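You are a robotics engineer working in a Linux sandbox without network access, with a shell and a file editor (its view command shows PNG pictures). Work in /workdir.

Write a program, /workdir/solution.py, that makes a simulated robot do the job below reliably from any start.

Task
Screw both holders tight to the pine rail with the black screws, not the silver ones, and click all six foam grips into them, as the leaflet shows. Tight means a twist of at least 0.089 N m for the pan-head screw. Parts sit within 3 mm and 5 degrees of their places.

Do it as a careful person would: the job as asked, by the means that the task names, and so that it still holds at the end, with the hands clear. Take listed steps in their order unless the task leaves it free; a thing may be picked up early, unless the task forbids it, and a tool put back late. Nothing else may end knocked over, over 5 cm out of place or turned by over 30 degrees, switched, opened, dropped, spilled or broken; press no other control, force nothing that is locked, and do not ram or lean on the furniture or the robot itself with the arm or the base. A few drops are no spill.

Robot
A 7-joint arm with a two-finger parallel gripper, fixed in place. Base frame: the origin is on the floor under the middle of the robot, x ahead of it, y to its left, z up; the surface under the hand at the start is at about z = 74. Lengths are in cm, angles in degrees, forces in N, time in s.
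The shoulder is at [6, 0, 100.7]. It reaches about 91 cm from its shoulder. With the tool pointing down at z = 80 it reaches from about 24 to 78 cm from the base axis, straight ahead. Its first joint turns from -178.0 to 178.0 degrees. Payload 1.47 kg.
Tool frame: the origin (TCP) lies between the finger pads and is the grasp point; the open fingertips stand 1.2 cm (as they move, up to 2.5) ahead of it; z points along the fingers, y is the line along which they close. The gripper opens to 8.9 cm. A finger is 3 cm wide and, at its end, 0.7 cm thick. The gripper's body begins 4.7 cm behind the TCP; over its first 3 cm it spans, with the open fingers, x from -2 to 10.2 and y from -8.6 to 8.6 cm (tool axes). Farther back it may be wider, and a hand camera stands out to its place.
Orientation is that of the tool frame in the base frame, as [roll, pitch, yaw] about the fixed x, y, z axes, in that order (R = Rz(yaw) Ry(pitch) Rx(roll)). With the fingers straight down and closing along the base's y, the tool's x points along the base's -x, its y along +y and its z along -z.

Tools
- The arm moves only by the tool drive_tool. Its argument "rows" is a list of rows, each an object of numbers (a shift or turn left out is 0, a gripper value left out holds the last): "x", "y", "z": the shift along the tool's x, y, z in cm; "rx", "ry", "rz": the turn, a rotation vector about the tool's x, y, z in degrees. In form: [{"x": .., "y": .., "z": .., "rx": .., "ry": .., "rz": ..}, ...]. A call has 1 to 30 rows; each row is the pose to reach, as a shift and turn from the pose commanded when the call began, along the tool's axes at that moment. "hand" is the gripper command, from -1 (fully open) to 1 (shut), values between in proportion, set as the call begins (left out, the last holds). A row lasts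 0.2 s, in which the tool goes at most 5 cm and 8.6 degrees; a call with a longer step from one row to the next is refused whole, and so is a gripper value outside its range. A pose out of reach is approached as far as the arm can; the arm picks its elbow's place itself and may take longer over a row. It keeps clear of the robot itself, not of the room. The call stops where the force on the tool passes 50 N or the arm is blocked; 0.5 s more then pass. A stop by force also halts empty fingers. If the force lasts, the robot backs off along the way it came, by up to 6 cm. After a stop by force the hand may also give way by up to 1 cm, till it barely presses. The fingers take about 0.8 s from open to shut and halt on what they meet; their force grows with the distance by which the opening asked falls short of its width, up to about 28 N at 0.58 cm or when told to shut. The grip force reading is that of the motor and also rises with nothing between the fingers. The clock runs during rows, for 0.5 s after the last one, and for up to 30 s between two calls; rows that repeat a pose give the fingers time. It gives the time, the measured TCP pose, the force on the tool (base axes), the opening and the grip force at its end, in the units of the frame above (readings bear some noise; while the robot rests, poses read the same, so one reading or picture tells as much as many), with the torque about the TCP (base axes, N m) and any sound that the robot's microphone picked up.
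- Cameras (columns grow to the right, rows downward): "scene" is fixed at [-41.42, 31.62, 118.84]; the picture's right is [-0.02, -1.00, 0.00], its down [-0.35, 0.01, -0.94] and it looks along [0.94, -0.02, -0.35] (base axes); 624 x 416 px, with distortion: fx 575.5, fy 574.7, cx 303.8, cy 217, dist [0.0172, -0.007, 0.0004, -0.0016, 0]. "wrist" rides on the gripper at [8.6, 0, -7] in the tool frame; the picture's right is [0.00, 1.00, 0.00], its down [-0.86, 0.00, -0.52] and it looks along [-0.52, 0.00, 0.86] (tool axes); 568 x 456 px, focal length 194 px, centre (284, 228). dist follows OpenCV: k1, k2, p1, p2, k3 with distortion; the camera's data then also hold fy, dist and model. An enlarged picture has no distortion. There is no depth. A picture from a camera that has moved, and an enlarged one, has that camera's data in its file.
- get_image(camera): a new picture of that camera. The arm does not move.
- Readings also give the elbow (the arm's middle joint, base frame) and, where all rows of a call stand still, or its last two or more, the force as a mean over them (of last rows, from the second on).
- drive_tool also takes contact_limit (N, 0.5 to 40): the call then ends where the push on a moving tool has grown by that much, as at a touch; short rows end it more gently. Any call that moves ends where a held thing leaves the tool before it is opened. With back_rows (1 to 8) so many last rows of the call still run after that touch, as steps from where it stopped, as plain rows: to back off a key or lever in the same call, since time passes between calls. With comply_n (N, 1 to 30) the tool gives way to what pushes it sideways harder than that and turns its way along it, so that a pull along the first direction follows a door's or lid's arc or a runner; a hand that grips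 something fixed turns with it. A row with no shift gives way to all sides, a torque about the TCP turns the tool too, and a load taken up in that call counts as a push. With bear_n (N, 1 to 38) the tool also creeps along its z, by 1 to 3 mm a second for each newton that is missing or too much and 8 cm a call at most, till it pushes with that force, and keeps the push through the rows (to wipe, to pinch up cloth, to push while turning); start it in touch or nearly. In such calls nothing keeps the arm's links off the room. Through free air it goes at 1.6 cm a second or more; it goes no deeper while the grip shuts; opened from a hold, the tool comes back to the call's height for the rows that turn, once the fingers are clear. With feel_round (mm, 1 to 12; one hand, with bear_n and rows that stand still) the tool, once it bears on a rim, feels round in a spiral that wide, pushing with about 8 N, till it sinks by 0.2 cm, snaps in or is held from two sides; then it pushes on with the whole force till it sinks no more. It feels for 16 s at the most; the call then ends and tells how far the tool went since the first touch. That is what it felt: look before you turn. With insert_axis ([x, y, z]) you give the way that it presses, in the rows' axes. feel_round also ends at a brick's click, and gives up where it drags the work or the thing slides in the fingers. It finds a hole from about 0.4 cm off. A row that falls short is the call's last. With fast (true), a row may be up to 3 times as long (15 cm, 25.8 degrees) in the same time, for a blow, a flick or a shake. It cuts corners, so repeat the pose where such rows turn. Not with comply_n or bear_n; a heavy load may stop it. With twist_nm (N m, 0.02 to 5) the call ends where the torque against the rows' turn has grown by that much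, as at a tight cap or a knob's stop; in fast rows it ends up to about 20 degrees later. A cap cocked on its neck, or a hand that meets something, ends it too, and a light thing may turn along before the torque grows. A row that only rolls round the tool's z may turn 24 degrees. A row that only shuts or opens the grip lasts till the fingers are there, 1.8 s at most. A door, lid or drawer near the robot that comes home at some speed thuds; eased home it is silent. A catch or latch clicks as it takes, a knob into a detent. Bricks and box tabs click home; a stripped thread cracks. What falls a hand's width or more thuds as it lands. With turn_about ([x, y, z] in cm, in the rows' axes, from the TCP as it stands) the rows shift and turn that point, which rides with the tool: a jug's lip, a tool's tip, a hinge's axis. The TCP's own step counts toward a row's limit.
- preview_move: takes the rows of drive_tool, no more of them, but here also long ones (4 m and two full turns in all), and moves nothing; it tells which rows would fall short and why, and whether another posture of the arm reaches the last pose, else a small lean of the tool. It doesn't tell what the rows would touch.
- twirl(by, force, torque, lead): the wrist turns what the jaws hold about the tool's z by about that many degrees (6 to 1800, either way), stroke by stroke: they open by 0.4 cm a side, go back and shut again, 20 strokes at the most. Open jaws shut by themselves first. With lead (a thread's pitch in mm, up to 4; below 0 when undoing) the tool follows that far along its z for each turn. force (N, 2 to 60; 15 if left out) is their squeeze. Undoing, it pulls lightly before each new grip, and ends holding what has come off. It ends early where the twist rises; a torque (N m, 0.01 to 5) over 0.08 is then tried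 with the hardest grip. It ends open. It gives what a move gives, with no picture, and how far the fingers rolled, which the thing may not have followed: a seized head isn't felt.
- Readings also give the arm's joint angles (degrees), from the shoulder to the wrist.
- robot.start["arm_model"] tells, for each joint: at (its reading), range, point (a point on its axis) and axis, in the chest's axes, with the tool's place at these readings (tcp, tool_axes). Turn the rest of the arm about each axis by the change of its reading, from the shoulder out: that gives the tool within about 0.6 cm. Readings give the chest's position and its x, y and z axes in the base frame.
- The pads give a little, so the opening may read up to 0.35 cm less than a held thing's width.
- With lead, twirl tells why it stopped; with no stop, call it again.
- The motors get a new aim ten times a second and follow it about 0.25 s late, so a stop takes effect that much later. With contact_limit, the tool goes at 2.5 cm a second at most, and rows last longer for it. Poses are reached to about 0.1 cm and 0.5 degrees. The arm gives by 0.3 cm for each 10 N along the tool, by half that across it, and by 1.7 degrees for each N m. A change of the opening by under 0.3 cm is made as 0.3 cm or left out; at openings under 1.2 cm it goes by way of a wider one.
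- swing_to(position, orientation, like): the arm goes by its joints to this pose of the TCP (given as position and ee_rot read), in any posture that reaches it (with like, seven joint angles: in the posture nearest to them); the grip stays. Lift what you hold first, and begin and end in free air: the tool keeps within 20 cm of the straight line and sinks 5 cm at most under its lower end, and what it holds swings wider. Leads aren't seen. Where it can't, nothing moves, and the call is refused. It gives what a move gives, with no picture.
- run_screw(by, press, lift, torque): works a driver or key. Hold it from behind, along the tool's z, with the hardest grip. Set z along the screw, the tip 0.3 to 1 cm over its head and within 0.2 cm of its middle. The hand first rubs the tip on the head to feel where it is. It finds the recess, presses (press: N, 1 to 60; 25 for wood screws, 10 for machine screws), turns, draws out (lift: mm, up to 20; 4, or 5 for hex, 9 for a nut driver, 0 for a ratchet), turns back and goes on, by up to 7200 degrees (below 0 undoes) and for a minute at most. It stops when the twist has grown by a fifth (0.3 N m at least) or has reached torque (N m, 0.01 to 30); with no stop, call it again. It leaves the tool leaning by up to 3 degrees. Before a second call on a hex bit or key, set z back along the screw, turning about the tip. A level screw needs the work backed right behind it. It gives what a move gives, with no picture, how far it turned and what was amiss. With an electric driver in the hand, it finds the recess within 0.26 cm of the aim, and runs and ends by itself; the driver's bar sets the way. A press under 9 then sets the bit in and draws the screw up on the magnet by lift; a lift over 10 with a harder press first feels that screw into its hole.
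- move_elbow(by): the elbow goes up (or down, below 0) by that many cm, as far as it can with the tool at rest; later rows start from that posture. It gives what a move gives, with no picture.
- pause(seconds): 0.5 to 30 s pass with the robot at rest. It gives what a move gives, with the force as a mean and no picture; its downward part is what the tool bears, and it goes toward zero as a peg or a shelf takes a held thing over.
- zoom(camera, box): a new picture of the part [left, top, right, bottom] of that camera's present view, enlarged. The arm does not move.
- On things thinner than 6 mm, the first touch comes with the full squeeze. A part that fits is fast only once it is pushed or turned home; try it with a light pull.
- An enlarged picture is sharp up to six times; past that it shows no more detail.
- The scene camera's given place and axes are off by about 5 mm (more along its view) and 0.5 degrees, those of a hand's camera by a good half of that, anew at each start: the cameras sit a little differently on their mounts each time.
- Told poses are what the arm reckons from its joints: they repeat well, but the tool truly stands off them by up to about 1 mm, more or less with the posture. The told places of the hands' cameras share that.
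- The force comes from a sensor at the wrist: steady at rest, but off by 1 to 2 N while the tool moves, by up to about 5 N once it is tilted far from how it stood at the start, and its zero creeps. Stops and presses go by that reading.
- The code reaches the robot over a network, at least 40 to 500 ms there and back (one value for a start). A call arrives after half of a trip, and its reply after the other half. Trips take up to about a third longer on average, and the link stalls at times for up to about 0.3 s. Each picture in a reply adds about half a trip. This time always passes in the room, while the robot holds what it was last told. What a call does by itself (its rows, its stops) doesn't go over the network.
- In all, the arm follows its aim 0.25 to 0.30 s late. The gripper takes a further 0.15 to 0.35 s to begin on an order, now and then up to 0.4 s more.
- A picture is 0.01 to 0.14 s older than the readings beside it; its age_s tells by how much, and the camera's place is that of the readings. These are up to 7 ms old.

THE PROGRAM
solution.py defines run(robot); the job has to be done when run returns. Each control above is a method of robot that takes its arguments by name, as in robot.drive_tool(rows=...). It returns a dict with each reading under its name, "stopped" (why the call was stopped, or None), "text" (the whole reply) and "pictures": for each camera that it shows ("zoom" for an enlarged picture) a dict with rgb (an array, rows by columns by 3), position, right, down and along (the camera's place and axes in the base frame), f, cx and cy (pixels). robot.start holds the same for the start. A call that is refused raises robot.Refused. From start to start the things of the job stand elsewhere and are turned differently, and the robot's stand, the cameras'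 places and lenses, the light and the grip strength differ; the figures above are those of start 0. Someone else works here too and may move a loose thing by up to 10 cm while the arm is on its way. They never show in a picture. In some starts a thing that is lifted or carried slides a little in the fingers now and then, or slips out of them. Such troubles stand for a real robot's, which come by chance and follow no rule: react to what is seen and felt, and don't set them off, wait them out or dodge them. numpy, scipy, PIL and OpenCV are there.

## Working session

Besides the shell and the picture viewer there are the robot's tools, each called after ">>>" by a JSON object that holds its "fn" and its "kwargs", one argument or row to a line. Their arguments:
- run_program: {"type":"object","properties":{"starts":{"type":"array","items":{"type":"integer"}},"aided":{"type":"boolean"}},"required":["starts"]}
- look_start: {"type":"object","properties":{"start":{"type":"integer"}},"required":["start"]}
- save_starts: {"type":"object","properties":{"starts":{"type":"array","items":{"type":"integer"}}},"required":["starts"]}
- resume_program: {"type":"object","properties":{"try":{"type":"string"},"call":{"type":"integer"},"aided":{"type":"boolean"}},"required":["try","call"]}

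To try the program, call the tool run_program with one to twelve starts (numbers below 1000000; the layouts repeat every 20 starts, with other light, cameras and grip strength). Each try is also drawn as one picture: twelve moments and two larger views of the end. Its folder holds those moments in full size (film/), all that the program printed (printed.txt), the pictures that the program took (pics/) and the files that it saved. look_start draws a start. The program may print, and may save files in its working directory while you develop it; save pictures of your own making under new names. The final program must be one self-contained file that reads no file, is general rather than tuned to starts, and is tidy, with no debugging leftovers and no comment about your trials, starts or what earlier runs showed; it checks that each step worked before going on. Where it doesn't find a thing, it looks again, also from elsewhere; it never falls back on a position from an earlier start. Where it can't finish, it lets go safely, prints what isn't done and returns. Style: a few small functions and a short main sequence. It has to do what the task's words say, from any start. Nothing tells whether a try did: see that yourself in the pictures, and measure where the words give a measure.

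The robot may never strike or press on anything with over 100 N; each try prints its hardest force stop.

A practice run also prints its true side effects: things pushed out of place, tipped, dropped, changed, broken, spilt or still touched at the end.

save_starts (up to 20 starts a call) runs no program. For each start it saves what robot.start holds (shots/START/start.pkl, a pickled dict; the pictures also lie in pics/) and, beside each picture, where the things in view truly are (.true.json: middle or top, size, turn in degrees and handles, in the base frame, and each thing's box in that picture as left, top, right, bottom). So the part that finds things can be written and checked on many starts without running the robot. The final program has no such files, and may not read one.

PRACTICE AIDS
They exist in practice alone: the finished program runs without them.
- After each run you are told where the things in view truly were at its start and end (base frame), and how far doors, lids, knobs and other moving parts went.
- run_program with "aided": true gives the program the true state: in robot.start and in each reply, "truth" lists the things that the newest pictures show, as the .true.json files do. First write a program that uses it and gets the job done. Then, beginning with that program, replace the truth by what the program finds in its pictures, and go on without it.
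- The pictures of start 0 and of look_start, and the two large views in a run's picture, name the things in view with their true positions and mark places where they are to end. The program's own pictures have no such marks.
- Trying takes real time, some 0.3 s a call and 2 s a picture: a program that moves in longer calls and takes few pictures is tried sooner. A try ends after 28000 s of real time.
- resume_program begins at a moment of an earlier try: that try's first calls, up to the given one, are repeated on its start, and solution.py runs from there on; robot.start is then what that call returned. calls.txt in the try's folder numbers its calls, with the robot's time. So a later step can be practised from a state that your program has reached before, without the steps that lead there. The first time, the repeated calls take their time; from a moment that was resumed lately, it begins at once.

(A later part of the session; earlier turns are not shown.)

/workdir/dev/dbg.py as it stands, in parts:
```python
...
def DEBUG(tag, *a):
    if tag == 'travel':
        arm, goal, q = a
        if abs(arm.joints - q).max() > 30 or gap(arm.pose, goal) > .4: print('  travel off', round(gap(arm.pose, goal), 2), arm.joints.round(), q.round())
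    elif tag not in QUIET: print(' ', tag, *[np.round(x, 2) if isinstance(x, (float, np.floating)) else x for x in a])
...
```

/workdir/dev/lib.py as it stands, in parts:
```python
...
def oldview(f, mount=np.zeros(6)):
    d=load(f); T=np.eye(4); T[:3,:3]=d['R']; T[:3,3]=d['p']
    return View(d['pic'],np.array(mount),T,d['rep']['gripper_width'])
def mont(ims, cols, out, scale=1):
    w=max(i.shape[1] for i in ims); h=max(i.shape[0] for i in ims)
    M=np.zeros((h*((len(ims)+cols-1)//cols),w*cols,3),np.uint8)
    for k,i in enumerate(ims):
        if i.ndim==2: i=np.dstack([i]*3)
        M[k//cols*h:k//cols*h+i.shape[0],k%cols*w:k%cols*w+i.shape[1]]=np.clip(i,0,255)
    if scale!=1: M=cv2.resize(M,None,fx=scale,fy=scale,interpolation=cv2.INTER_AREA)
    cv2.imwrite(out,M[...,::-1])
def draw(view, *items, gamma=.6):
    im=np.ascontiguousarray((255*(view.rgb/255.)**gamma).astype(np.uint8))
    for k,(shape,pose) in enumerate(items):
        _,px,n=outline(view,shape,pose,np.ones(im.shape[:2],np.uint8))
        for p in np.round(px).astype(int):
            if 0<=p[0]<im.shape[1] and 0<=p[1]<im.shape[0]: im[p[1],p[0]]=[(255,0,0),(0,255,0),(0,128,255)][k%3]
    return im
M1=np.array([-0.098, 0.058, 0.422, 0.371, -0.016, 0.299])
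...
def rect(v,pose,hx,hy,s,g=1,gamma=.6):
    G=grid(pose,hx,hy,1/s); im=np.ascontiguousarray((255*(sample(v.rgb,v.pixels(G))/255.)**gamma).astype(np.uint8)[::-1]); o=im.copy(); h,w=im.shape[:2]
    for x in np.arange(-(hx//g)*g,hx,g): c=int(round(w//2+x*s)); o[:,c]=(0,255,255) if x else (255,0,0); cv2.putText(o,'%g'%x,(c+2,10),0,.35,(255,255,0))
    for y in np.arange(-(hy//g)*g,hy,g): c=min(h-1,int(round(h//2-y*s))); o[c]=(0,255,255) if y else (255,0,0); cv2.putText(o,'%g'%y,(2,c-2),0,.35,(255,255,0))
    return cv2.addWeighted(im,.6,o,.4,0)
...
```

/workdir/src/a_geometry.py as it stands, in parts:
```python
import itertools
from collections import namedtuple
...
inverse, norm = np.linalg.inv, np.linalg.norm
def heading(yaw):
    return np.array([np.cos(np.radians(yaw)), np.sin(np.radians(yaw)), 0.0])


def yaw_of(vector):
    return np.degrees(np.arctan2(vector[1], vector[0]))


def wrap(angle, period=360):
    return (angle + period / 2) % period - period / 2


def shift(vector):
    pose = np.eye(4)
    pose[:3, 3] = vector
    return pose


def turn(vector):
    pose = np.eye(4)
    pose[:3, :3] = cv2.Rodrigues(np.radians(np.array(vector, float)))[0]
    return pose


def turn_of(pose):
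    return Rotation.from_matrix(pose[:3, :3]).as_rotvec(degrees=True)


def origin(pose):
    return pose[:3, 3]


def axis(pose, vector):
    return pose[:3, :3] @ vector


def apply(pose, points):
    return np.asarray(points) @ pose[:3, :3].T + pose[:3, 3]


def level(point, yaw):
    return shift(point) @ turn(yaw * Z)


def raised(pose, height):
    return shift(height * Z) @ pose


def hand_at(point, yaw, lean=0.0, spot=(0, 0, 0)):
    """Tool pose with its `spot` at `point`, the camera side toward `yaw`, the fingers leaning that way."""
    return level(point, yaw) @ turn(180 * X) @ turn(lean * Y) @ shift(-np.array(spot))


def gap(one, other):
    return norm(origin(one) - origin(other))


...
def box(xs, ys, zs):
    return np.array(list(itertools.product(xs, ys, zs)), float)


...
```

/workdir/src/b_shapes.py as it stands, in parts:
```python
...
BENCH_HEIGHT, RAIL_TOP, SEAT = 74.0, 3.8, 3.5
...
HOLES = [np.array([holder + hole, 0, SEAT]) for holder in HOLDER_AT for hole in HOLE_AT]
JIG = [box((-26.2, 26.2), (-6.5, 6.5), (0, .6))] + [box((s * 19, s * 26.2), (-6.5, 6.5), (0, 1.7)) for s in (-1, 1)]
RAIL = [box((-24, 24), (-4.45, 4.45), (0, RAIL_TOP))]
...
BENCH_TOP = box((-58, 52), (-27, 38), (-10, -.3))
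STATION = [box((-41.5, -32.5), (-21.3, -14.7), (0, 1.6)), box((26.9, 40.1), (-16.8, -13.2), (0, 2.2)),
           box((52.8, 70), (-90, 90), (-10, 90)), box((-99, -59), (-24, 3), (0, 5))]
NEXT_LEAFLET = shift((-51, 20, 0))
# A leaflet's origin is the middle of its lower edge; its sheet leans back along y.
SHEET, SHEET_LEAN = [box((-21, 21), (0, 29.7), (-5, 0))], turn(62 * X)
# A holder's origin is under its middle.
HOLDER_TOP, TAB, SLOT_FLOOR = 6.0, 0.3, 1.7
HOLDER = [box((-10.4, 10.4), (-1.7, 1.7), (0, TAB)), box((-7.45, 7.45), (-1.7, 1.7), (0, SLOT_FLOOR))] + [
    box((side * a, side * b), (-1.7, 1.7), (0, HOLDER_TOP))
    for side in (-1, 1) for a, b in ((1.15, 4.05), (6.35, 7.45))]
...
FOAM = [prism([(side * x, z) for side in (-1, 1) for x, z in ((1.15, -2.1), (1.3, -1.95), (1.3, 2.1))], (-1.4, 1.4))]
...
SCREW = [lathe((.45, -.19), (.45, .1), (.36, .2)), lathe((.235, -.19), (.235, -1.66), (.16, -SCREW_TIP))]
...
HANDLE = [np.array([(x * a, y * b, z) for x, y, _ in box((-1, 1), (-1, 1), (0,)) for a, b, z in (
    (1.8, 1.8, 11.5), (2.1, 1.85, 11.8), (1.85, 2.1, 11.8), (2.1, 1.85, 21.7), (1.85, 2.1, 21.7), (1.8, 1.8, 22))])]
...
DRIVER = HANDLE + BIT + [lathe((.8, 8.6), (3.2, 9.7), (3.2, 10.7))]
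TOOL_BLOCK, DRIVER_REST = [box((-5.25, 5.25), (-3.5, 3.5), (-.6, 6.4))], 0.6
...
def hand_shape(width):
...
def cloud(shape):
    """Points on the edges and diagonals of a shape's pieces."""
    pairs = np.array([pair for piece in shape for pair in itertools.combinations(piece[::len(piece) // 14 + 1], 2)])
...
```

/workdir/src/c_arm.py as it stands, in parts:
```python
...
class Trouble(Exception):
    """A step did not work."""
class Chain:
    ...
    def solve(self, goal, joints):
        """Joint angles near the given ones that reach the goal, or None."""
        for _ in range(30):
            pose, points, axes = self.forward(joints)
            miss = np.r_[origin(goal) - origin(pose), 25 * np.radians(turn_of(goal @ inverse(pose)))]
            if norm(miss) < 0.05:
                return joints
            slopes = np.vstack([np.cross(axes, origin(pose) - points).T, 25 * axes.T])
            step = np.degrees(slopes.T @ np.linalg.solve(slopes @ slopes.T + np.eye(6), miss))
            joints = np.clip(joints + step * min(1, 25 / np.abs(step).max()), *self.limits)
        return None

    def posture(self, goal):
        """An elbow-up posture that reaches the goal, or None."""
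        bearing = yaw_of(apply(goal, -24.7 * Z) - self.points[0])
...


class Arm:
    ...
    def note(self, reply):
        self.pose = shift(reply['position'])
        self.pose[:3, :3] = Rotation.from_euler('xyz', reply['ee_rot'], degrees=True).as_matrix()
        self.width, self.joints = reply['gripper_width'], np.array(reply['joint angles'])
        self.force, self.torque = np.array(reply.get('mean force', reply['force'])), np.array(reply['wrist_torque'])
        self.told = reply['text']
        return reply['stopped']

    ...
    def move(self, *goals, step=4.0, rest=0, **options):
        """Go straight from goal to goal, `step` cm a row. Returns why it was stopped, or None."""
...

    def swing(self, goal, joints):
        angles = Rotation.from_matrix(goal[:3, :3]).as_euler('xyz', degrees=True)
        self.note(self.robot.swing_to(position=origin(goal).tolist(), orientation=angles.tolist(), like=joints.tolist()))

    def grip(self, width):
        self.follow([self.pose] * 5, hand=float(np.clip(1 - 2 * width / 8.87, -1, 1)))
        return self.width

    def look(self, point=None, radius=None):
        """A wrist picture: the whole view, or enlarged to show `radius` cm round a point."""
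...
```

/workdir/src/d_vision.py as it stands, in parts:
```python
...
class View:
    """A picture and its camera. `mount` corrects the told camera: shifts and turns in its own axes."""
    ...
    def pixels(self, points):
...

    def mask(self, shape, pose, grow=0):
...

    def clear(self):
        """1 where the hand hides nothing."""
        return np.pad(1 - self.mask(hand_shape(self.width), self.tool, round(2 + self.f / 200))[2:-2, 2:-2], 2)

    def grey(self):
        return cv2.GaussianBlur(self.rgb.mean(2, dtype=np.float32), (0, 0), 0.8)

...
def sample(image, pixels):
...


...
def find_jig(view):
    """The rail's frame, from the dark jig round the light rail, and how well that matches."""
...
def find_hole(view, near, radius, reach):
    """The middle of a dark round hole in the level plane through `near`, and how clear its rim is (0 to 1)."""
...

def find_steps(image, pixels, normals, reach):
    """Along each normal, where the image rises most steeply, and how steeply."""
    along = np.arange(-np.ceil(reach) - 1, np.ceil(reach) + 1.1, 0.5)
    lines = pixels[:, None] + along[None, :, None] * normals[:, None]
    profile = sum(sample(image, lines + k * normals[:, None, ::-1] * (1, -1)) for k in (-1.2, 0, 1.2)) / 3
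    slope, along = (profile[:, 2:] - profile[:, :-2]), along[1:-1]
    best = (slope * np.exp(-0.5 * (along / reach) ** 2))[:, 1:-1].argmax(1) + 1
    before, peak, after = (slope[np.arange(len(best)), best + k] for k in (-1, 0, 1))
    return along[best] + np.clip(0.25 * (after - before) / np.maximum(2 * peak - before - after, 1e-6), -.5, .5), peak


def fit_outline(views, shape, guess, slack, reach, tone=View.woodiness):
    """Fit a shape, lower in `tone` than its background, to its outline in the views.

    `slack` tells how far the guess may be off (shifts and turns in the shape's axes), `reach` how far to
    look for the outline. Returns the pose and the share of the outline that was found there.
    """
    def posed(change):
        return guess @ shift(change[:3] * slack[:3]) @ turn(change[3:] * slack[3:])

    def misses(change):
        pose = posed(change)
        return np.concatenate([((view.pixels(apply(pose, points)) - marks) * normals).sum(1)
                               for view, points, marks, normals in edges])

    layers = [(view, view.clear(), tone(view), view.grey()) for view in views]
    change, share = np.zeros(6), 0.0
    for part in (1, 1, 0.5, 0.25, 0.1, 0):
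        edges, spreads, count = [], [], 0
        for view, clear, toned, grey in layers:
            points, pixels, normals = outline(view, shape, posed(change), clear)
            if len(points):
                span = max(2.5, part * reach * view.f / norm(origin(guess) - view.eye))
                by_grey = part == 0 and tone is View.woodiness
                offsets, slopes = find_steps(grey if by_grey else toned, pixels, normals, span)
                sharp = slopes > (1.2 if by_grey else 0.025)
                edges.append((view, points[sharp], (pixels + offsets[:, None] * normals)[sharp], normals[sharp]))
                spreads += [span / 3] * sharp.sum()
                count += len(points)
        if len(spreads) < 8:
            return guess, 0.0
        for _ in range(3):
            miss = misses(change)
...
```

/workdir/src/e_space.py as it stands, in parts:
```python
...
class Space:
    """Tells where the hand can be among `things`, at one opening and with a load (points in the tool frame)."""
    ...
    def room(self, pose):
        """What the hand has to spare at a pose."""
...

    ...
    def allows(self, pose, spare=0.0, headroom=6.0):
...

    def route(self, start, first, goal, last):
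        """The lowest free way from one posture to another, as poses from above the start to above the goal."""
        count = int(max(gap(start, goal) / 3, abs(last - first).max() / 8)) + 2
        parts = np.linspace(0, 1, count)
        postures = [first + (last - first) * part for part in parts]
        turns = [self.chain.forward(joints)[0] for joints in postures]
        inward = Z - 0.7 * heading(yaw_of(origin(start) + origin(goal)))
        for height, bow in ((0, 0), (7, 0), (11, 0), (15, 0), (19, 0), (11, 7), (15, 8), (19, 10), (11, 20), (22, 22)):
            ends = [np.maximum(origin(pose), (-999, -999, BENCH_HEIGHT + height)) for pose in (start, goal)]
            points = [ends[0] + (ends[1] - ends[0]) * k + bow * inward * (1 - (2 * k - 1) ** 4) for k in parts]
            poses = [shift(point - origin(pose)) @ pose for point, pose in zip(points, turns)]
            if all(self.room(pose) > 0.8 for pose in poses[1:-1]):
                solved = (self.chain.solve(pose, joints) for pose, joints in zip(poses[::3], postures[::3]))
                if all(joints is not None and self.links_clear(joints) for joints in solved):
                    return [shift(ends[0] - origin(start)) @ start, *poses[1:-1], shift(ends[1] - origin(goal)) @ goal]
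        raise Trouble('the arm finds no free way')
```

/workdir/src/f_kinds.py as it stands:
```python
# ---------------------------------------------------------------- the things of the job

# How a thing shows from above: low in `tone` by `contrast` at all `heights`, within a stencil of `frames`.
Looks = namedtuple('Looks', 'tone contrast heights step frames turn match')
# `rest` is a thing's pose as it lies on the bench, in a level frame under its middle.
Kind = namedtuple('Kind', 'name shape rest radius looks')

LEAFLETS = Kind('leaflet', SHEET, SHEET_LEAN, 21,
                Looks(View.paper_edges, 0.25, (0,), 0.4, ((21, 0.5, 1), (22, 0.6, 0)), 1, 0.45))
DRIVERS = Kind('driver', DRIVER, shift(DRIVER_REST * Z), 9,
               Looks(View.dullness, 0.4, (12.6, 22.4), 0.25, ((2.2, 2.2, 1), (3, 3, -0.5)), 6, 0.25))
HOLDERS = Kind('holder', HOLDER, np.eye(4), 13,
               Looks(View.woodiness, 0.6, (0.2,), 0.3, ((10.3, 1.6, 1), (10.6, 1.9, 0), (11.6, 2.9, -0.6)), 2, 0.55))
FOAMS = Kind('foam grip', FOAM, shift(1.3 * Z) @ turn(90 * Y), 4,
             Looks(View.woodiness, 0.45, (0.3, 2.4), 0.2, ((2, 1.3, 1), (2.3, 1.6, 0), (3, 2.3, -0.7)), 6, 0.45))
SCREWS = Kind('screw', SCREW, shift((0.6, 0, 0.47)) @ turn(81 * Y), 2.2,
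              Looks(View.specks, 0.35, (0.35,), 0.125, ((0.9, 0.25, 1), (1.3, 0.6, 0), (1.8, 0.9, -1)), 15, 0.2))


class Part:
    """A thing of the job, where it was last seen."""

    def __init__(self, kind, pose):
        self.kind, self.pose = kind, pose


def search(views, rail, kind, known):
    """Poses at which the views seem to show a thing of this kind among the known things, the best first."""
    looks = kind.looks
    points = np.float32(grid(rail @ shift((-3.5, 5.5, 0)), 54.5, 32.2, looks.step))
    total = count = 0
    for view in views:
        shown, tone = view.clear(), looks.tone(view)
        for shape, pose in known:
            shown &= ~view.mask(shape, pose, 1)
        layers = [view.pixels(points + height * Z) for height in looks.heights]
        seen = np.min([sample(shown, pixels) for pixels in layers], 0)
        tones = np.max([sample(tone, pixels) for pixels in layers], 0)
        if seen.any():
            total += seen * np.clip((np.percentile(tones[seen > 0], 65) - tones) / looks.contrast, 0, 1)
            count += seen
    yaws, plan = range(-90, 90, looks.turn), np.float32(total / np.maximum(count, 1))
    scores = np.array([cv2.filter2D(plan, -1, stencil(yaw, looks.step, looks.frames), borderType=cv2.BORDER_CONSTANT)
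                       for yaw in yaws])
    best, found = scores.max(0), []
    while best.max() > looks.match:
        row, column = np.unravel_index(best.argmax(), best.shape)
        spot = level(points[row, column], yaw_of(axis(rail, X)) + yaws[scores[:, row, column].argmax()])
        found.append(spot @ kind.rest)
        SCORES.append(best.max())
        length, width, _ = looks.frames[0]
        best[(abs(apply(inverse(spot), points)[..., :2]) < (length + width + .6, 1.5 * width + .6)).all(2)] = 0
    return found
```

```bash
cd /workdir && python - <<'EOF'
s=open('src/b_shapes.py').read()
s=s.replace("6.0, 0.3, 1.7","6.0, 0.4, 1.7").replace("box((-41.5, -32.5), (-21.3, -14.7), (0, 1.6)), box((26.9, 40.1), (-16.8, -13.2), (0, 2.2))","box((-42.2, -31.7), (-22, -14), (0, 1.6)), box((26.8, 40.2), (-16.9, -13.1), (0, 2.2))")
open('src/b_shapes.py','w').write(s)

s=open('src/d_vision.py').read()
a=s.index('    def clear'); b=s.index('    def grey')
s=s[:a]+'''    def clear(self, things=()):
        """1 where neither the hand nor one of the things is seen."""
        masks = [self.mask(shape, pose, round(1 + self.f / 200)) for shape, pose in [(hand_shape(self.width), self.tool), *things]]
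        return np.pad(1 - np.max(masks, 0)[2:-2, 2:-2], 2)

'''+s[b:]
s=s.replace("def fit_outline(views, shape, guess, slack, reach, tone=View.woodiness):","def fit_outline(views, shape, guess, slack, reach, tone=View.woodiness, others=()):").replace("view.clear(), tone(view)","view.clear(others), tone(view)")
s=s.replace("def find_steps(image, pixels, normals, reach):","def find_steps(image, pixels, normals, reach, either_way):").replace("along[1:-1]\n","along[1:-1]\n    slope = abs(slope) if either_way else slope\n")
s=s.replace("by_grey = part == 0 and tone is View.woodiness","by_grey = tone is View.grey or part == 0 and tone is View.woodiness").replace("pixels, normals, span)","pixels, normals, span, tone is View.grey)")
s=s.rstrip()+'''


def notch_match(views, pose):
    """How well the sides of a foam grip at this pose show its notch, slit and eye (up to 1)."""
    x, z = np.meshgrid(np.arange(-1, 1.01, 0.05), np.arange(-1.85, 1.86, 0.05))
    cut = (np.hypot(x, z + 0.95) < 0.48) | ((abs(x) < np.maximum(0.6 * (z - 0.9), 0.08)) & (z > -0.95))
    matches = [0]
    for view in views:
        eye = apply(inverse(pose), view.eye)
        if abs(eye[1]) > 0.25 * norm(eye):
            face = np.dstack([x, np.full_like(x, 1.4 * np.sign(eye[1])), z])
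            tone = np.log(sample(view.grey(), view.pixels(apply(pose, face))) + 8)
            marks = np.minimum(abs(tone - np.median(tone)), 0.25)
            matches.append(np.cov(marks.ravel(), cut.ravel())[0, 1] / (marks.std() * cut.std() + 1e-3))
    return sum(matches) / len(views)


'''
open('src/d_vision.py','w').write(s)

s=open('src/f_kinds.py').read()
s='''# ---------------------------------------------------------------- the things of the job

# How a thing shows from above: low in `tone` by `contrast` at all `heights`, within a stencil of `frames`.
Looks = namedtuple('Looks', 'tone contrast heights step frames turn match')
# Where the fingers may close on a thing, along which axis, how wide it is there, and how awkward that is.
Hold = namedtuple('Hold', 'point across width cost')
SQUARE = [turn(angle * Z) for angle in (0, 180, 90, 270)]


class Thing:
    """A thing, where it was last seen. `rest` is its pose on the bench, in a level frame under its middle."""
    rest, middle, tone = np.eye(4), np.zeros(3), staticmethod(View.woodiness)
    depth, hover, squash = 1.5, 3.5, 0.0
    leans, twists, slides = (0, 15, -15, 30, -30, 42, -38, 52, 60), (0, -15, 15, -30, 30), (0, -1.1, 1.1)

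    def __init__(self, pose):
        self.pose = pose

    def guesses(self):
        return [self.pose]

    def fit(self, views, guess, slack, reach, others):
        return fit_outline(views, self.shape, guess, np.array(slack), reach, self.tone, others)

    def grasps(self, floor):
        """Ways to take it where it lies: their cost, the tool's pose, the width held and the opening."""
        for hold, side in itertools.product(self.holds, (-90, 90)):
            point, across = apply(self.pose, hold.point), axis(self.pose, hold.across)
            for lean, twist, slide in itertools.product(self.leans, self.twists, self.slides):
                pose = hand_at(point, yaw_of(across) + side + twist, lean, (slide, 0, self.depth))
                lift = max(floor + 0.4 - apply(pose, [(-1.2, 0, 2.2), (1.2, 0, 2.2)])[:, 2].min(), 0)
                cost = hold.cost + abs(lean) / 20 + abs(twist) / 8 + abs(slide) / 2 + lift
                if abs(across[2]) < 0.7 and lift < 2.3 - self.depth:
                    for play in (1.6, 0.7):
                        yield cost - play, raised(pose, lift), hold.width, hold.width + play + abs(twist) / 20


class Leaflet(Thing):
    name, count, shape, rest = 'leaflet', 1, SHEET, SHEET_LEAN
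    looks = Looks(View.paper_edges, 0.25, (0,), 0.4, ((21, 0.5, 1), (22, 0.6, 0)), 1, 0.5)


class Driver(Thing):
    name, count, shape, rest = 'screwdriver', 1, DRIVER, shift(DRIVER_REST * Z)
    looks = Looks(View.dullness, 0.4, (12.6, 22.4), 0.25, ((2.2, 2.2, 1), (3, 3, -0.5)), 6, 0.25)
    middle, radius, hover, tone = 16 * Z, 9, 7, staticmethod(View.dullness)
    loose, lying, gripped = (1, 1, .05, .3, .3, 8), (.5, .5, .05, .3, .3, 3), (.3, .3, .5, 2, 2, 0.2)

    def fit(self, views, guess, slack, reach, others):
        about = shift(self.middle)
        pose, share = fit_outline(views, [HANDLE[0] - self.middle], guess @ about, np.array(slack), reach, self.tone)
        return pose @ inverse(about), share

    def grasps(self, floor):
        for quarter, lean in itertools.product(SQUARE, (-46, -52)):
            pose = self.pose @ quarter @ hand_at(17.5 * Z, 0, lean, (0, 0, 0.7))
            yield abs(wrap(yaw_of(axis(pose, Z)) - yaw_of(origin(pose)))) / 10 - lean / 10, pose, 4.2, 6.2


class Holder(Thing):
    name, count, shape, radius = 'holder', 2, HOLDER, 12
    looks = Looks(View.woodiness, 0.6, (0.2,), 0.3, ((10.3, 1.6, 1), (10.6, 1.9, 0), (11.6, 2.9, -0.6)), 2, 0.5)
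    loose, lying, gripped = (1, 1, .1, .3, .5, 4), (.5, .5, .02, 0, 0, 2), (.5, .05, .15, .1, .5, .5)
    holds = [Hold((x, 0, 4.6), *way) for way in ((Y, 3.4, 0), (X, 2.9, 5)) for x in (-2.6, 2.6)]
    leans, twists, slides = (0, 15, -15, 30), (0,), (0,)


class Foam(Thing):
    name, count, shape, radius, rest = 'foam grip', 6, FOAM, 3.6, shift(1.3 * Z) @ turn(90 * Y)
    looks = Looks(View.woodiness, 0.45, (0.3, 2.4), 0.2, ((2, 1.3, 1), (2.3, 1.6, 0), (3, 2.3, -0.7)), 6, 0.42)
    loose, lying, gripped = (.3, 1, 1, 15, 3, 3), (.02, .5, .5, 8, 0, 0), (.15, .05, .3, .5, 3, .5)
    holds, squash = [Hold((0, 0, 0), *way) for way in ((Y, 2.8, 0), (X, 2.6, 0), (Z, 4.2, 1.5))], 0.75
    # The grasp from behind that leaves its foot free, with the width held and the opening.
    fitting = inverse(rest) @ hand_at((0.9, 0, 0.1), 180, 62, (-1.5, 0, 2.5)), 2.8, 4.2

    def guesses(self):
        return [self.pose @ turn(angle * X) for angle in (0, 45, 90, 135)]


class Screw(Thing):
    name, count, shape, radius, rest = 'screw', 4, SCREW, 2.2, shift((0.6, 0, 0.47)) @ turn(81 * Y)
    looks = Looks(View.specks, 0.35, (0.35,), 0.125, ((0.9, 0.25, 1), (1.3, 0.6, 0), (1.8, 0.9, -1)), 15, 0.3)
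    middle, depth, hover = -0.6 * Z, 2.13, 1.6
    loose, lying, gripped = (.3, .5, .5, 20, 15, 0), (.01, .5, .5, 15, 0, 0), (.1, .05, .25, 3, 8, 0)
    holds = [Hold((0, 0, 0), Y, 0.9, 0), Hold((0, 0, -1.1), Y, 0.6, 4)]
    fitting = inverse(rest) @ hand_at(origin(rest), 180, 62, (-1.13, 0, 2.13)), 0.9, 2.4

    def guesses(self):
        ways = [level(apply(self.pose, self.middle), yaw_of(axis(self.pose, Z)) + half) for half in (0, 180)]
        return [way @ shift(rise * Z) @ turn(tilt * Y) @ shift(-self.middle)
                for way in ways for tilt, rise in ((81, 0), (60, 0.35), (112, 0.35))]


'''+s[s.index('def search'):]
s=s.replace('''        shown, tone = view.clear(), looks.tone(view)
        for shape, pose in known:
            shown &= ~view.mask(shape, pose, 1)
''','''        shown, tone = view.clear(known), looks.tone(view)
''').replace("found.append(spot @ kind.rest)","found.append(kind(spot @ kind.rest))").replace("Poses at which the views seem to show a thing of this kind","What the views seem to show of this kind")
open('src/f_kinds.py','w').write(s)
EOF
cat > src/g_bench.py <<'EOF'
# ---------------------------------------------------------------- the bench


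class Bench:
    """What is known of the workplace, and how the arm gets round it and looks at it."""

    def __init__(self, arm):
        self.arm, self.rail = arm, None
        self.leaflet = self.stand = None
        self.held = self.grasp = self.span = None
        self.loose, self.fitted, self.mistakes = [], [], []

    def things(self, without=None):
        things = [(RAIL + STATION, self.rail), (SHEET, self.rail @ NEXT_LEAFLET @ SHEET_LEAN)]
        things += [(UNSEEN, self.rail)] if self.stand is None else [(SHEET, self.leaflet), (TOOL_BLOCK, self.stand)]
        return things + [(part.shape, part.pose) for part in self.loose + self.fitted if part not in (self.held, without)]

    def space(self, width=None, without=None, load=True):
        things = self.things(without) + [(JIG + [BENCH_TOP], self.rail)]
        points = apply(inverse(self.grasp), cloud(self.held.shape)) if self.held and load else np.zeros((0, 3))
        return Space(self.arm.chain, things, width or self.arm.width, points)

    def travel(self, *goals):
        """Go round all things to the first of the goals that is free, and return it."""
        arm, space = self.arm, self.space()
        for goal in goals:
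            joints = space.posture(goal)
            route = joints is not None and space.route(arm.pose, arm.joints, goal, joints)
            if route:
                break
        else:
            raise Trouble('the hand finds no free way')
        for leg in (route[:1], route[1:], [goal]):
            if len(leg) > 1 or not np.allclose(leg[0], arm.pose, atol=0.03):
                stopped = arm.move(*leg, step=3.5, rest=1)
                if stopped:
                    raise Trouble(stopped)
        if not self.held and abs(arm.joints - joints).max() > 12 and space.room(goal) > 2.5:
            arm.swing(goal, joints)
        DEBUG('travel', arm, goal, joints)
        return goal

    def find_rail(self):
        arm = self.arm
        shoulder, height = arm.chain.points[0] * (1, 1, 0), BENCH_HEIGHT + 38
        arm.move(raised(arm.pose, max(height - arm.pose[2, 3], 0)))
        for yaw in yaw_of(origin(arm.pose) - shoulder) + np.array([-10, -45, 25, -80, 60, -25]):
            pose = hand_at(shoulder + 45 * heading(yaw) + height * Z, yaw, 15)
            arm.swing(pose, arm.chain.posture(pose))
            rail, match = find_jig(arm.look())
            if match > 0.45:
                arm.move(rail @ hand_at((0, -8, 35), 90, 15), rest=1)
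                self.rail, match = find_jig(arm.look())
                if match > 0.45 and self.calibrate():
                    return
        raise Trouble('the rail is not in sight')

    def calibrate(self):
        """Find the camera's true mount and the rail's exact place, from its holes seen from several sides."""
        sights, space = [], self.space()
        for point, yaw, lean, numbers in SIGHTINGS:
            pose = self.rail @ hand_at(point, yaw, lean)
            if space.allows(pose):
                self.travel(pose)
                for hole in (HOLES[number] for number in numbers):
                    view = self.arm.look(apply(self.rail, hole), 2.5)
                    middle, clearness = find_hole(view, apply(self.rail, hole), 0.275, 1.6)
                    sights += [(hole, view, view.pixels(middle))] * int(clearness > 0.6)
                if len(sights) < 3:
                    return False

        def misses(values):
            rail = self.rail @ level(values[6:9], values[9])
            return np.concatenate([values[:6] * 0.02] + [
                (View(view.picture, values[:6], view.tool, view.width).pixels(apply(rail, hole)) - pixel)
                * norm(apply(rail, hole) - view.eye) / view.f for hole, view, pixel in sights])

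        best = least_squares(misses, np.zeros(10), loss='soft_l1', f_scale=0.02)
        DEBUG('calibrated', len(sights), best.x, abs(best.fun).max())
        if len(sights) < 9 or np.median(abs(best.fun)) > 0.04:
            return False
        self.arm.mount, self.rail = best.x[:6], self.rail @ level(best.x[6:9], best.x[9])
        return True

    def viewpoints(self, point, distance, yaws=()):
        """Tool poses that show a point well clear of the fingers, from as nearly above as may be."""
        bearing = yaw_of(point - self.arm.chain.points[0])
        return [hand_at(point, yaw, lean, (8.6 - 0.19 * far, 0, 0.98 * far - 7))
                for lean in (11, 22, 33, 44, 55) for far in (distance, distance + 6, distance + 14)
                for yaw in (*yaws, bearing, bearing - 35, bearing + 35)]

    def survey(self, aside=0):
        """Look over the whole bench and list the loose things on it."""
        views = []
        for x, y in [(x, -13) for x in (36, 17, -2, -22, -43)] + [(x, 12) for x in (-43, -22, -2, 17, 36)]:
            point = apply(self.rail, (x + aside, y + aside, 0))
            self.travel(*self.viewpoints(point, 41))
            views += [self.arm.look(point, radius) for radius in ((21, 60) if x > 0 else (21,))]
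        known = [(RAIL + STATION[:2] + JIG[1:], self.rail), (SHEET, self.rail @ NEXT_LEAFLET @ SHEET_LEAN)]
        known += [(part.shape, part.pose) for part in self.fitted]
        found = {}
        for kind in (Leaflet, Driver, Holder, Foam, Screw):
            shown = views if kind is Driver else [view for view in views if view.f > 1.2 * self.arm.camera.f]
            seen = search(shown, self.rail, kind, known + [(JIG, self.rail)] * (kind is not Screw))
            seen = [part for part in seen if not any(type(m) is kind and gap(m.pose, part.pose) < 1.5 for m in self.mistakes)]
            found[kind] = seen[:kind.count - sum(type(part) is kind for part in self.fitted)]
            known += [(kind.shape + TOOL_BLOCK * (kind is Driver), part.pose) for part in found[kind]]
        DEBUG('survey', self, found, views)
        if self.stand is None:
            if not (found[Leaflet] and found[Driver]):
                raise Trouble('the leaflet or the screwdriver is not in sight')
            self.leaflet, self.stand = found[Leaflet][0].pose, found[Driver][0].pose
        self.loose = found[Driver] + found[Holder] + found[Foam] + found[Screw]

    def fit(self, part, views, guesses, slack, reach):
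        """Bring a part's pose up to date from the views; False if it is not there."""
        others = [thing for thing in self.things(part)[2:]] + [(RAIL, self.rail)] * int(part.pose[2, 3] < BENCH_HEIGHT + 3)
        pose, share = max((part.fit(views, guess, slack, reach, others) for guess in guesses), key=lambda fit: fit[1])
        DEBUG('fit', self, part, pose, share, views)
        if share > 0.4:
            part.pose = pose
        return share > 0.4

    def inspect(self, part):
        """Look closely at a loose part from two sides."""
        point, space, views = apply(part.pose, part.middle), self.space(), []
        facing = yaw_of(np.cross(Z, axis(self.arm.pose, Y)))
        along = facing + wrap(yaw_of(axis(part.pose @ inverse(part.rest), X)) - facing, 180)
        pairs = ([pose @ shift(side * Y) for side in (-base, base)] for pose in self.viewpoints(point, 17 + part.radius, (along, along + 180))
                 for base in (10, 4))
        for pose in next((pair for pair in pairs if all(space.allows(pose, 1, 2) for pose in pair)), []):
            self.travel(pose)
            views.append(self.arm.look(point, part.radius + 0.5))
        if not views or not self.fit(part, views, part.guesses(), part.loose, min(0.2 * part.radius, 1)):
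            self.mistakes.append(part)
            raise Trouble(f'a {part.name} is not where it was seen')
        if isinstance(part, Foam):
            turns = [quarter @ turn(half * X) for quarter in SQUARE[::2] for half in (0, 180)]
            DEBUG('notch', np.array([notch_match(views, part.pose @ way) for way in turns]))
            part.pose = max((part.pose @ way for way in turns), key=lambda pose: notch_match(views, pose))


EOF
cat > src/h_handling.py <<'EOF'
# ---------------------------------------------------------------- handling


def nearest(bench, kind, place):
    parts = [part for part in bench.loose if type(part) is kind]
    if not parts:
        raise Trouble(f'no loose {kind.name} is in sight')
    return min(parts, key=lambda part: gap(part.pose, place))


def lower(arm, goal, force=3.0, beyond=0.0):
    """Come straight down to a pose, gently. Returns how far above it the hand has stopped."""
    for height, step in ((0.5, 0.4), (-beyond, 0.08)):
        if arm.pose[2, 3] > goal[2, 3] + height + 0.1 and arm.move(raised(goal, height), step=step, contact_limit=force):
            break
    return arm.pose[2, 3] - goal[2, 3]


def pick(bench, part, grasp, width, opening):
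    """Take a part, the tool at `grasp` in the part's frame, after a last look from just above."""
    arm, planned = bench.arm, part.pose
    arm.grip(opening)
    bench.travel(*(raised(planned @ grasp, part.hover + more) for more in (0, 2)))
    if not bench.fit(part, [arm.look(apply(planned, part.middle), part.radius)], [planned], part.lying, 0.5):
        raise Trouble(f'a {part.name} has been moved')
    arm.move(raised(part.pose @ grasp, part.hover - 0.3))
    above = lower(arm, part.pose @ grasp, 2.5, 0.15 * isinstance(part, Screw))
    DEBUG('lowered', above)
    if above > 0.3:
        raise Trouble(f'the fingers met something beside a {part.name}')
    arm.grip(width - part.squash if part.squash else 0)
    bench.held, bench.grasp, bench.span = part, inverse(part.pose) @ arm.pose, width
    check_grip(bench)
    arm.move(raised(arm.pose, 8 if isinstance(part, Driver) else 2), step=0.7)
    check_grip(bench)


def take(bench, part):
    """Take a part in the plainest way that has room and lets it be laid down again."""
    shoulder, spaces = bench.arm.chain.points[0], {}
    bare = Space(bench.arm.chain, [([BENCH_TOP], np.eye(4))], 3)

    def cost(way):
        return way[0] + abs(wrap(yaw_of(np.cross(Z, axis(way[1], Y))) - yaw_of(origin(way[1]) - shoulder))) / 150

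    for _, pose, width, opening in sorted(part.grasps(bench.rail[2, 3]), key=cost):
        grasp = inverse(part.pose) @ pose
        spaces[opening] = spaces.get(opening) or bench.space(opening, part)
        if any(bare.room(part.rest @ quarter @ grasp) > -0.3 for quarter in SQUARE) and spaces[opening].allows(pose, 0, 8):
            DEBUG('take', part.name, _, width, opening, axis(inverse(bench.rail) @ pose, Z))
            return pick(bench, part, grasp, width, opening)
    raise Trouble(f'there is no room to take a {part.name}')


def holding(bench):
    return bench.held and bench.arm.width > bench.span - 0.5 - bench.held.squash and bench.arm.squeeze > 1.5


def check_grip(bench):
    if not holding(bench):
        raise Trouble(f'the {bench.held.name} is not in the fingers')


def look_in_hand(bench):
    """See how the held part sits in the fingers now."""
    arm, part = bench.arm, bench.held
    check_grip(bench)
    part.pose = arm.pose @ inverse(bench.grasp)
    if not bench.fit(part, [arm.look(apply(part.pose, part.middle), part.radius)], [part.pose], part.gripped, 0.5):
        raise Trouble(f'the {part.name} has shifted in the fingers')
    bench.grasp = inverse(part.pose) @ arm.pose


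def carry(bench, places, offset):
    """Bring the held part to an offset (in the rail's axes) from the first of the places that has room; return that."""
    space = bench.space(bench.span + 0.6, load=False)
    places = [place for place in places if space.allows(place @ bench.grasp, -0.1, 3)]
    goals = [shift(axis(bench.rail, offset)) @ place @ bench.grasp for place in places]
    goal = bench.travel(*goals)
    return next(place for place, other in zip(places, goals) if other is goal)


def handy(bench, places):
    """The places, sorted by how little the wrist has to turn to bring the held part there."""
    def spin(place):
        joints = bench.arm.chain.posture(place @ bench.grasp)
        return 999 if joints is None else abs(joints - bench.arm.joints).max()
    return sorted(places, key=spin)


def release(bench, play=1.0):
    arm, part = bench.arm, bench.held
    part.pose = arm.pose @ inverse(bench.grasp)
    arm.grip(bench.span + play)
    bench.held = None
    arm.move(raised(arm.pose, part.hover + 1), step=1)


def lay_out(bench, near):
    """Lay the held part on a free spot before the rail, if possible so that its fitting grasp has room."""
    part, space = bench.held, bench.space(bench.span + 1)
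    points = sorted(itertools.product(range(-28, 25, 4), (-14, -18, -11, -22), (0,)),
                    key=lambda point: norm(apply(bench.rail, point) - origin(near)) + 3 * abs(point[1] + 14))
    spots = [bench.rail @ level(point, yaw) @ part.rest for point in points for yaw in (180, 0, 200, -20, 220, -40, 165, 15)]
    if hasattr(part, 'fitting'):
        empty = bench.space(part.fitting[2], load=False)
        roomy = (spot for spot in spots if empty.allows(raised(spot @ part.fitting[0], 1.2), 1))
        spots = itertools.chain(roomy, spots, (spot @ turn(90 * X) for spot in spots))
    places = (spot @ quarter for spot in spots for quarter in SQUARE)
    place = next((place for place in places if space.allows(raised(place @ bench.grasp, 1.5), 1)), None)
    if place is None:
        raise Trouble(f'there is no room to lay a {part.name} down')
    bench.travel(raised(place @ bench.grasp, 1.5))
    check_grip(bench)
    lower(bench.arm, place @ bench.grasp, 2.0, 0.1)
    release(bench)


def take_for_fitting(bench, kind, place):
    """Take a screw or a foam grip from behind; lay it out anew till the hand has room for that."""
    part = nearest(bench, kind, place)
    grasp, width, opening = part.fitting
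    for _ in range(5):
        bench.inspect(part)
        x, y, _ = apply(inverse(bench.rail), origin(part.pose))
        space = bench.space(opening, part)
        for quarter in SQUARE if abs(x) < 30 and y < -8 else ():
            if space.allows(raised(part.pose @ quarter @ grasp, 0.5), 0.3):
                return pick(bench, part, quarter @ grasp, width, opening)
        take(bench, part)
        lay_out(bench, place)
    raise Trouble(f'a {part.name} does not stay as it is laid')


EOF
python - <<'EOF'
s=open('/workdir/src/b_shapes.py').read()
s=s.replace("NEXT_LEAFLET = ",'''# Where things may stand before the bench has been looked over.
UNSEEN = [box((-58, 52), (-27, 38), (0, 6.5)), box((-58, 52), (12, 38), (0, 27)), box((27.5, 52), (-27, 38), (0, 23))]
# Where the hand goes to look at the rail's holes: point, yaw, lean, and the holes' numbers.
SIGHTINGS = [((0, -8, 24), 90, 15, (0, 1, 2, 3)), ((-14, 0, 13), 180, 0, (0,)), ((4.5, 0, 11), 180, 0, (1, 2)),
             ((-3, 0, 14), 180, -20, (1, 2)), ((6, -2, 12), 165, 35, (1, 2)), ((-6, -2, 12), 15, 35, (1, 2)),
             ((-4.5, 0, 11), 0, 0, (1, 2)), ((3, 0, 14), 0, -20, (1, 2)), ((13, 0, 13), 0, 0, (3,))]
NEXT_LEAFLET = ''')
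open('/workdir/src/b_shapes.py','w').write(s)
s=open('/workdir/src/c_arm.py').read()
s=s.replace("self.width, self.joints = reply['gripper_width'], ","self.width, self.squeeze, self.joints = reply['gripper_width'], reply['finger_force'], ")
a=s.index('    def swing('); b=s.index('    def grip(')
s=s[:a]+'''    def swing(self, goal, joints):
        """Go by the joints to a posture, if the arm finds a way."""
        angles = Rotation.from_matrix(goal[:3, :3]).as_euler('xyz', degrees=True).tolist()
        with contextlib.suppress(self.robot.Refused):
            self.robot.swing_to(position=origin(goal).tolist(), orientation=angles, like=joints.tolist())
            self.note(self.robot.pause(seconds=0.5))

'''+s[b:]
open('/workdir/src/c_arm.py','w').write(s)
s=open('/workdir/src/e_space.py').read()
s=s.replace("raise Trouble('the arm finds no free way')","return None").replace('above the goal."""','above the goal, or None."""')
open('/workdir/src/e_space.py','w').write(s)
EOF
sed -i 's/^import itertools/import contextlib\nimport itertools/' src/a_geometry.py
cat > tmp/t.py <<'EOF'
exec(open('dev/lib.py').read())
D='runs/005_start1/'
vs=[oldview(D+n+'.pkl',M1) for n in ['foam_top','foam_side']]
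T,q=fit_outline(vs,FOAM,level([11.2,62.2,75.3],-45)@turn(90*Y),np.array([.1,1,1,10,0,0]),.6); print(q,[notch_match(vs[1:],T@qq@turn(h*X)) for qq in SQUARE[::2] for h in (0,180)])
sg=np.sign(apply(inverse(T),vs[1].eye)[1])
ims=[rect(vs[1],T@shift([0,1.4*sg,0])@turn(90*X),2,2.5,90,.5)]
v=view('runs/014_start1/held.pkl'); P=v.tool@inverse(Screw.fitting[0]); T,q=fit_outline([v],SCREW,P,np.array(Screw.gripped),.4); print(q,origin(inverse(P)@T),turn_of(inverse(P)@T)); ims.append(cv2.resize(draw(v,(SCREW,T))[80:308,200:380],None,fx=2,fy=2))
vs=[oldview('runs/006_start1/'+n+'.pkl',M1) for n in ['screw_top','screw_side']]
T,q=fit_outline(vs,SCREW,level([54.4,8.2,74.47],78+10)@turn(81*Y),np.array(Screw.loose),.3); print(origin(T),axis(T,Z),q)
ims+=[cv2.resize(draw(v,(SCREW,T))[114:342,170:400],None,fx=2,fy=2) for v in vs]
mont(ims,4,'tmp/a.png')
EOF
python tmp/t.py
```

```text
0.744916820702403 [np.float64(0.5578323345769304), np.float64(0.10541234744698172), np.float64(-0.059897709403984076), np.float64(0.09612480141199178)]
0.9714285714285714 [-0.06  0.01  0.04] [-1.49  0.32  0.  ]
[54.56  8.33 74.54] [0.2  0.96 0.18] 0.8111111111111111
```

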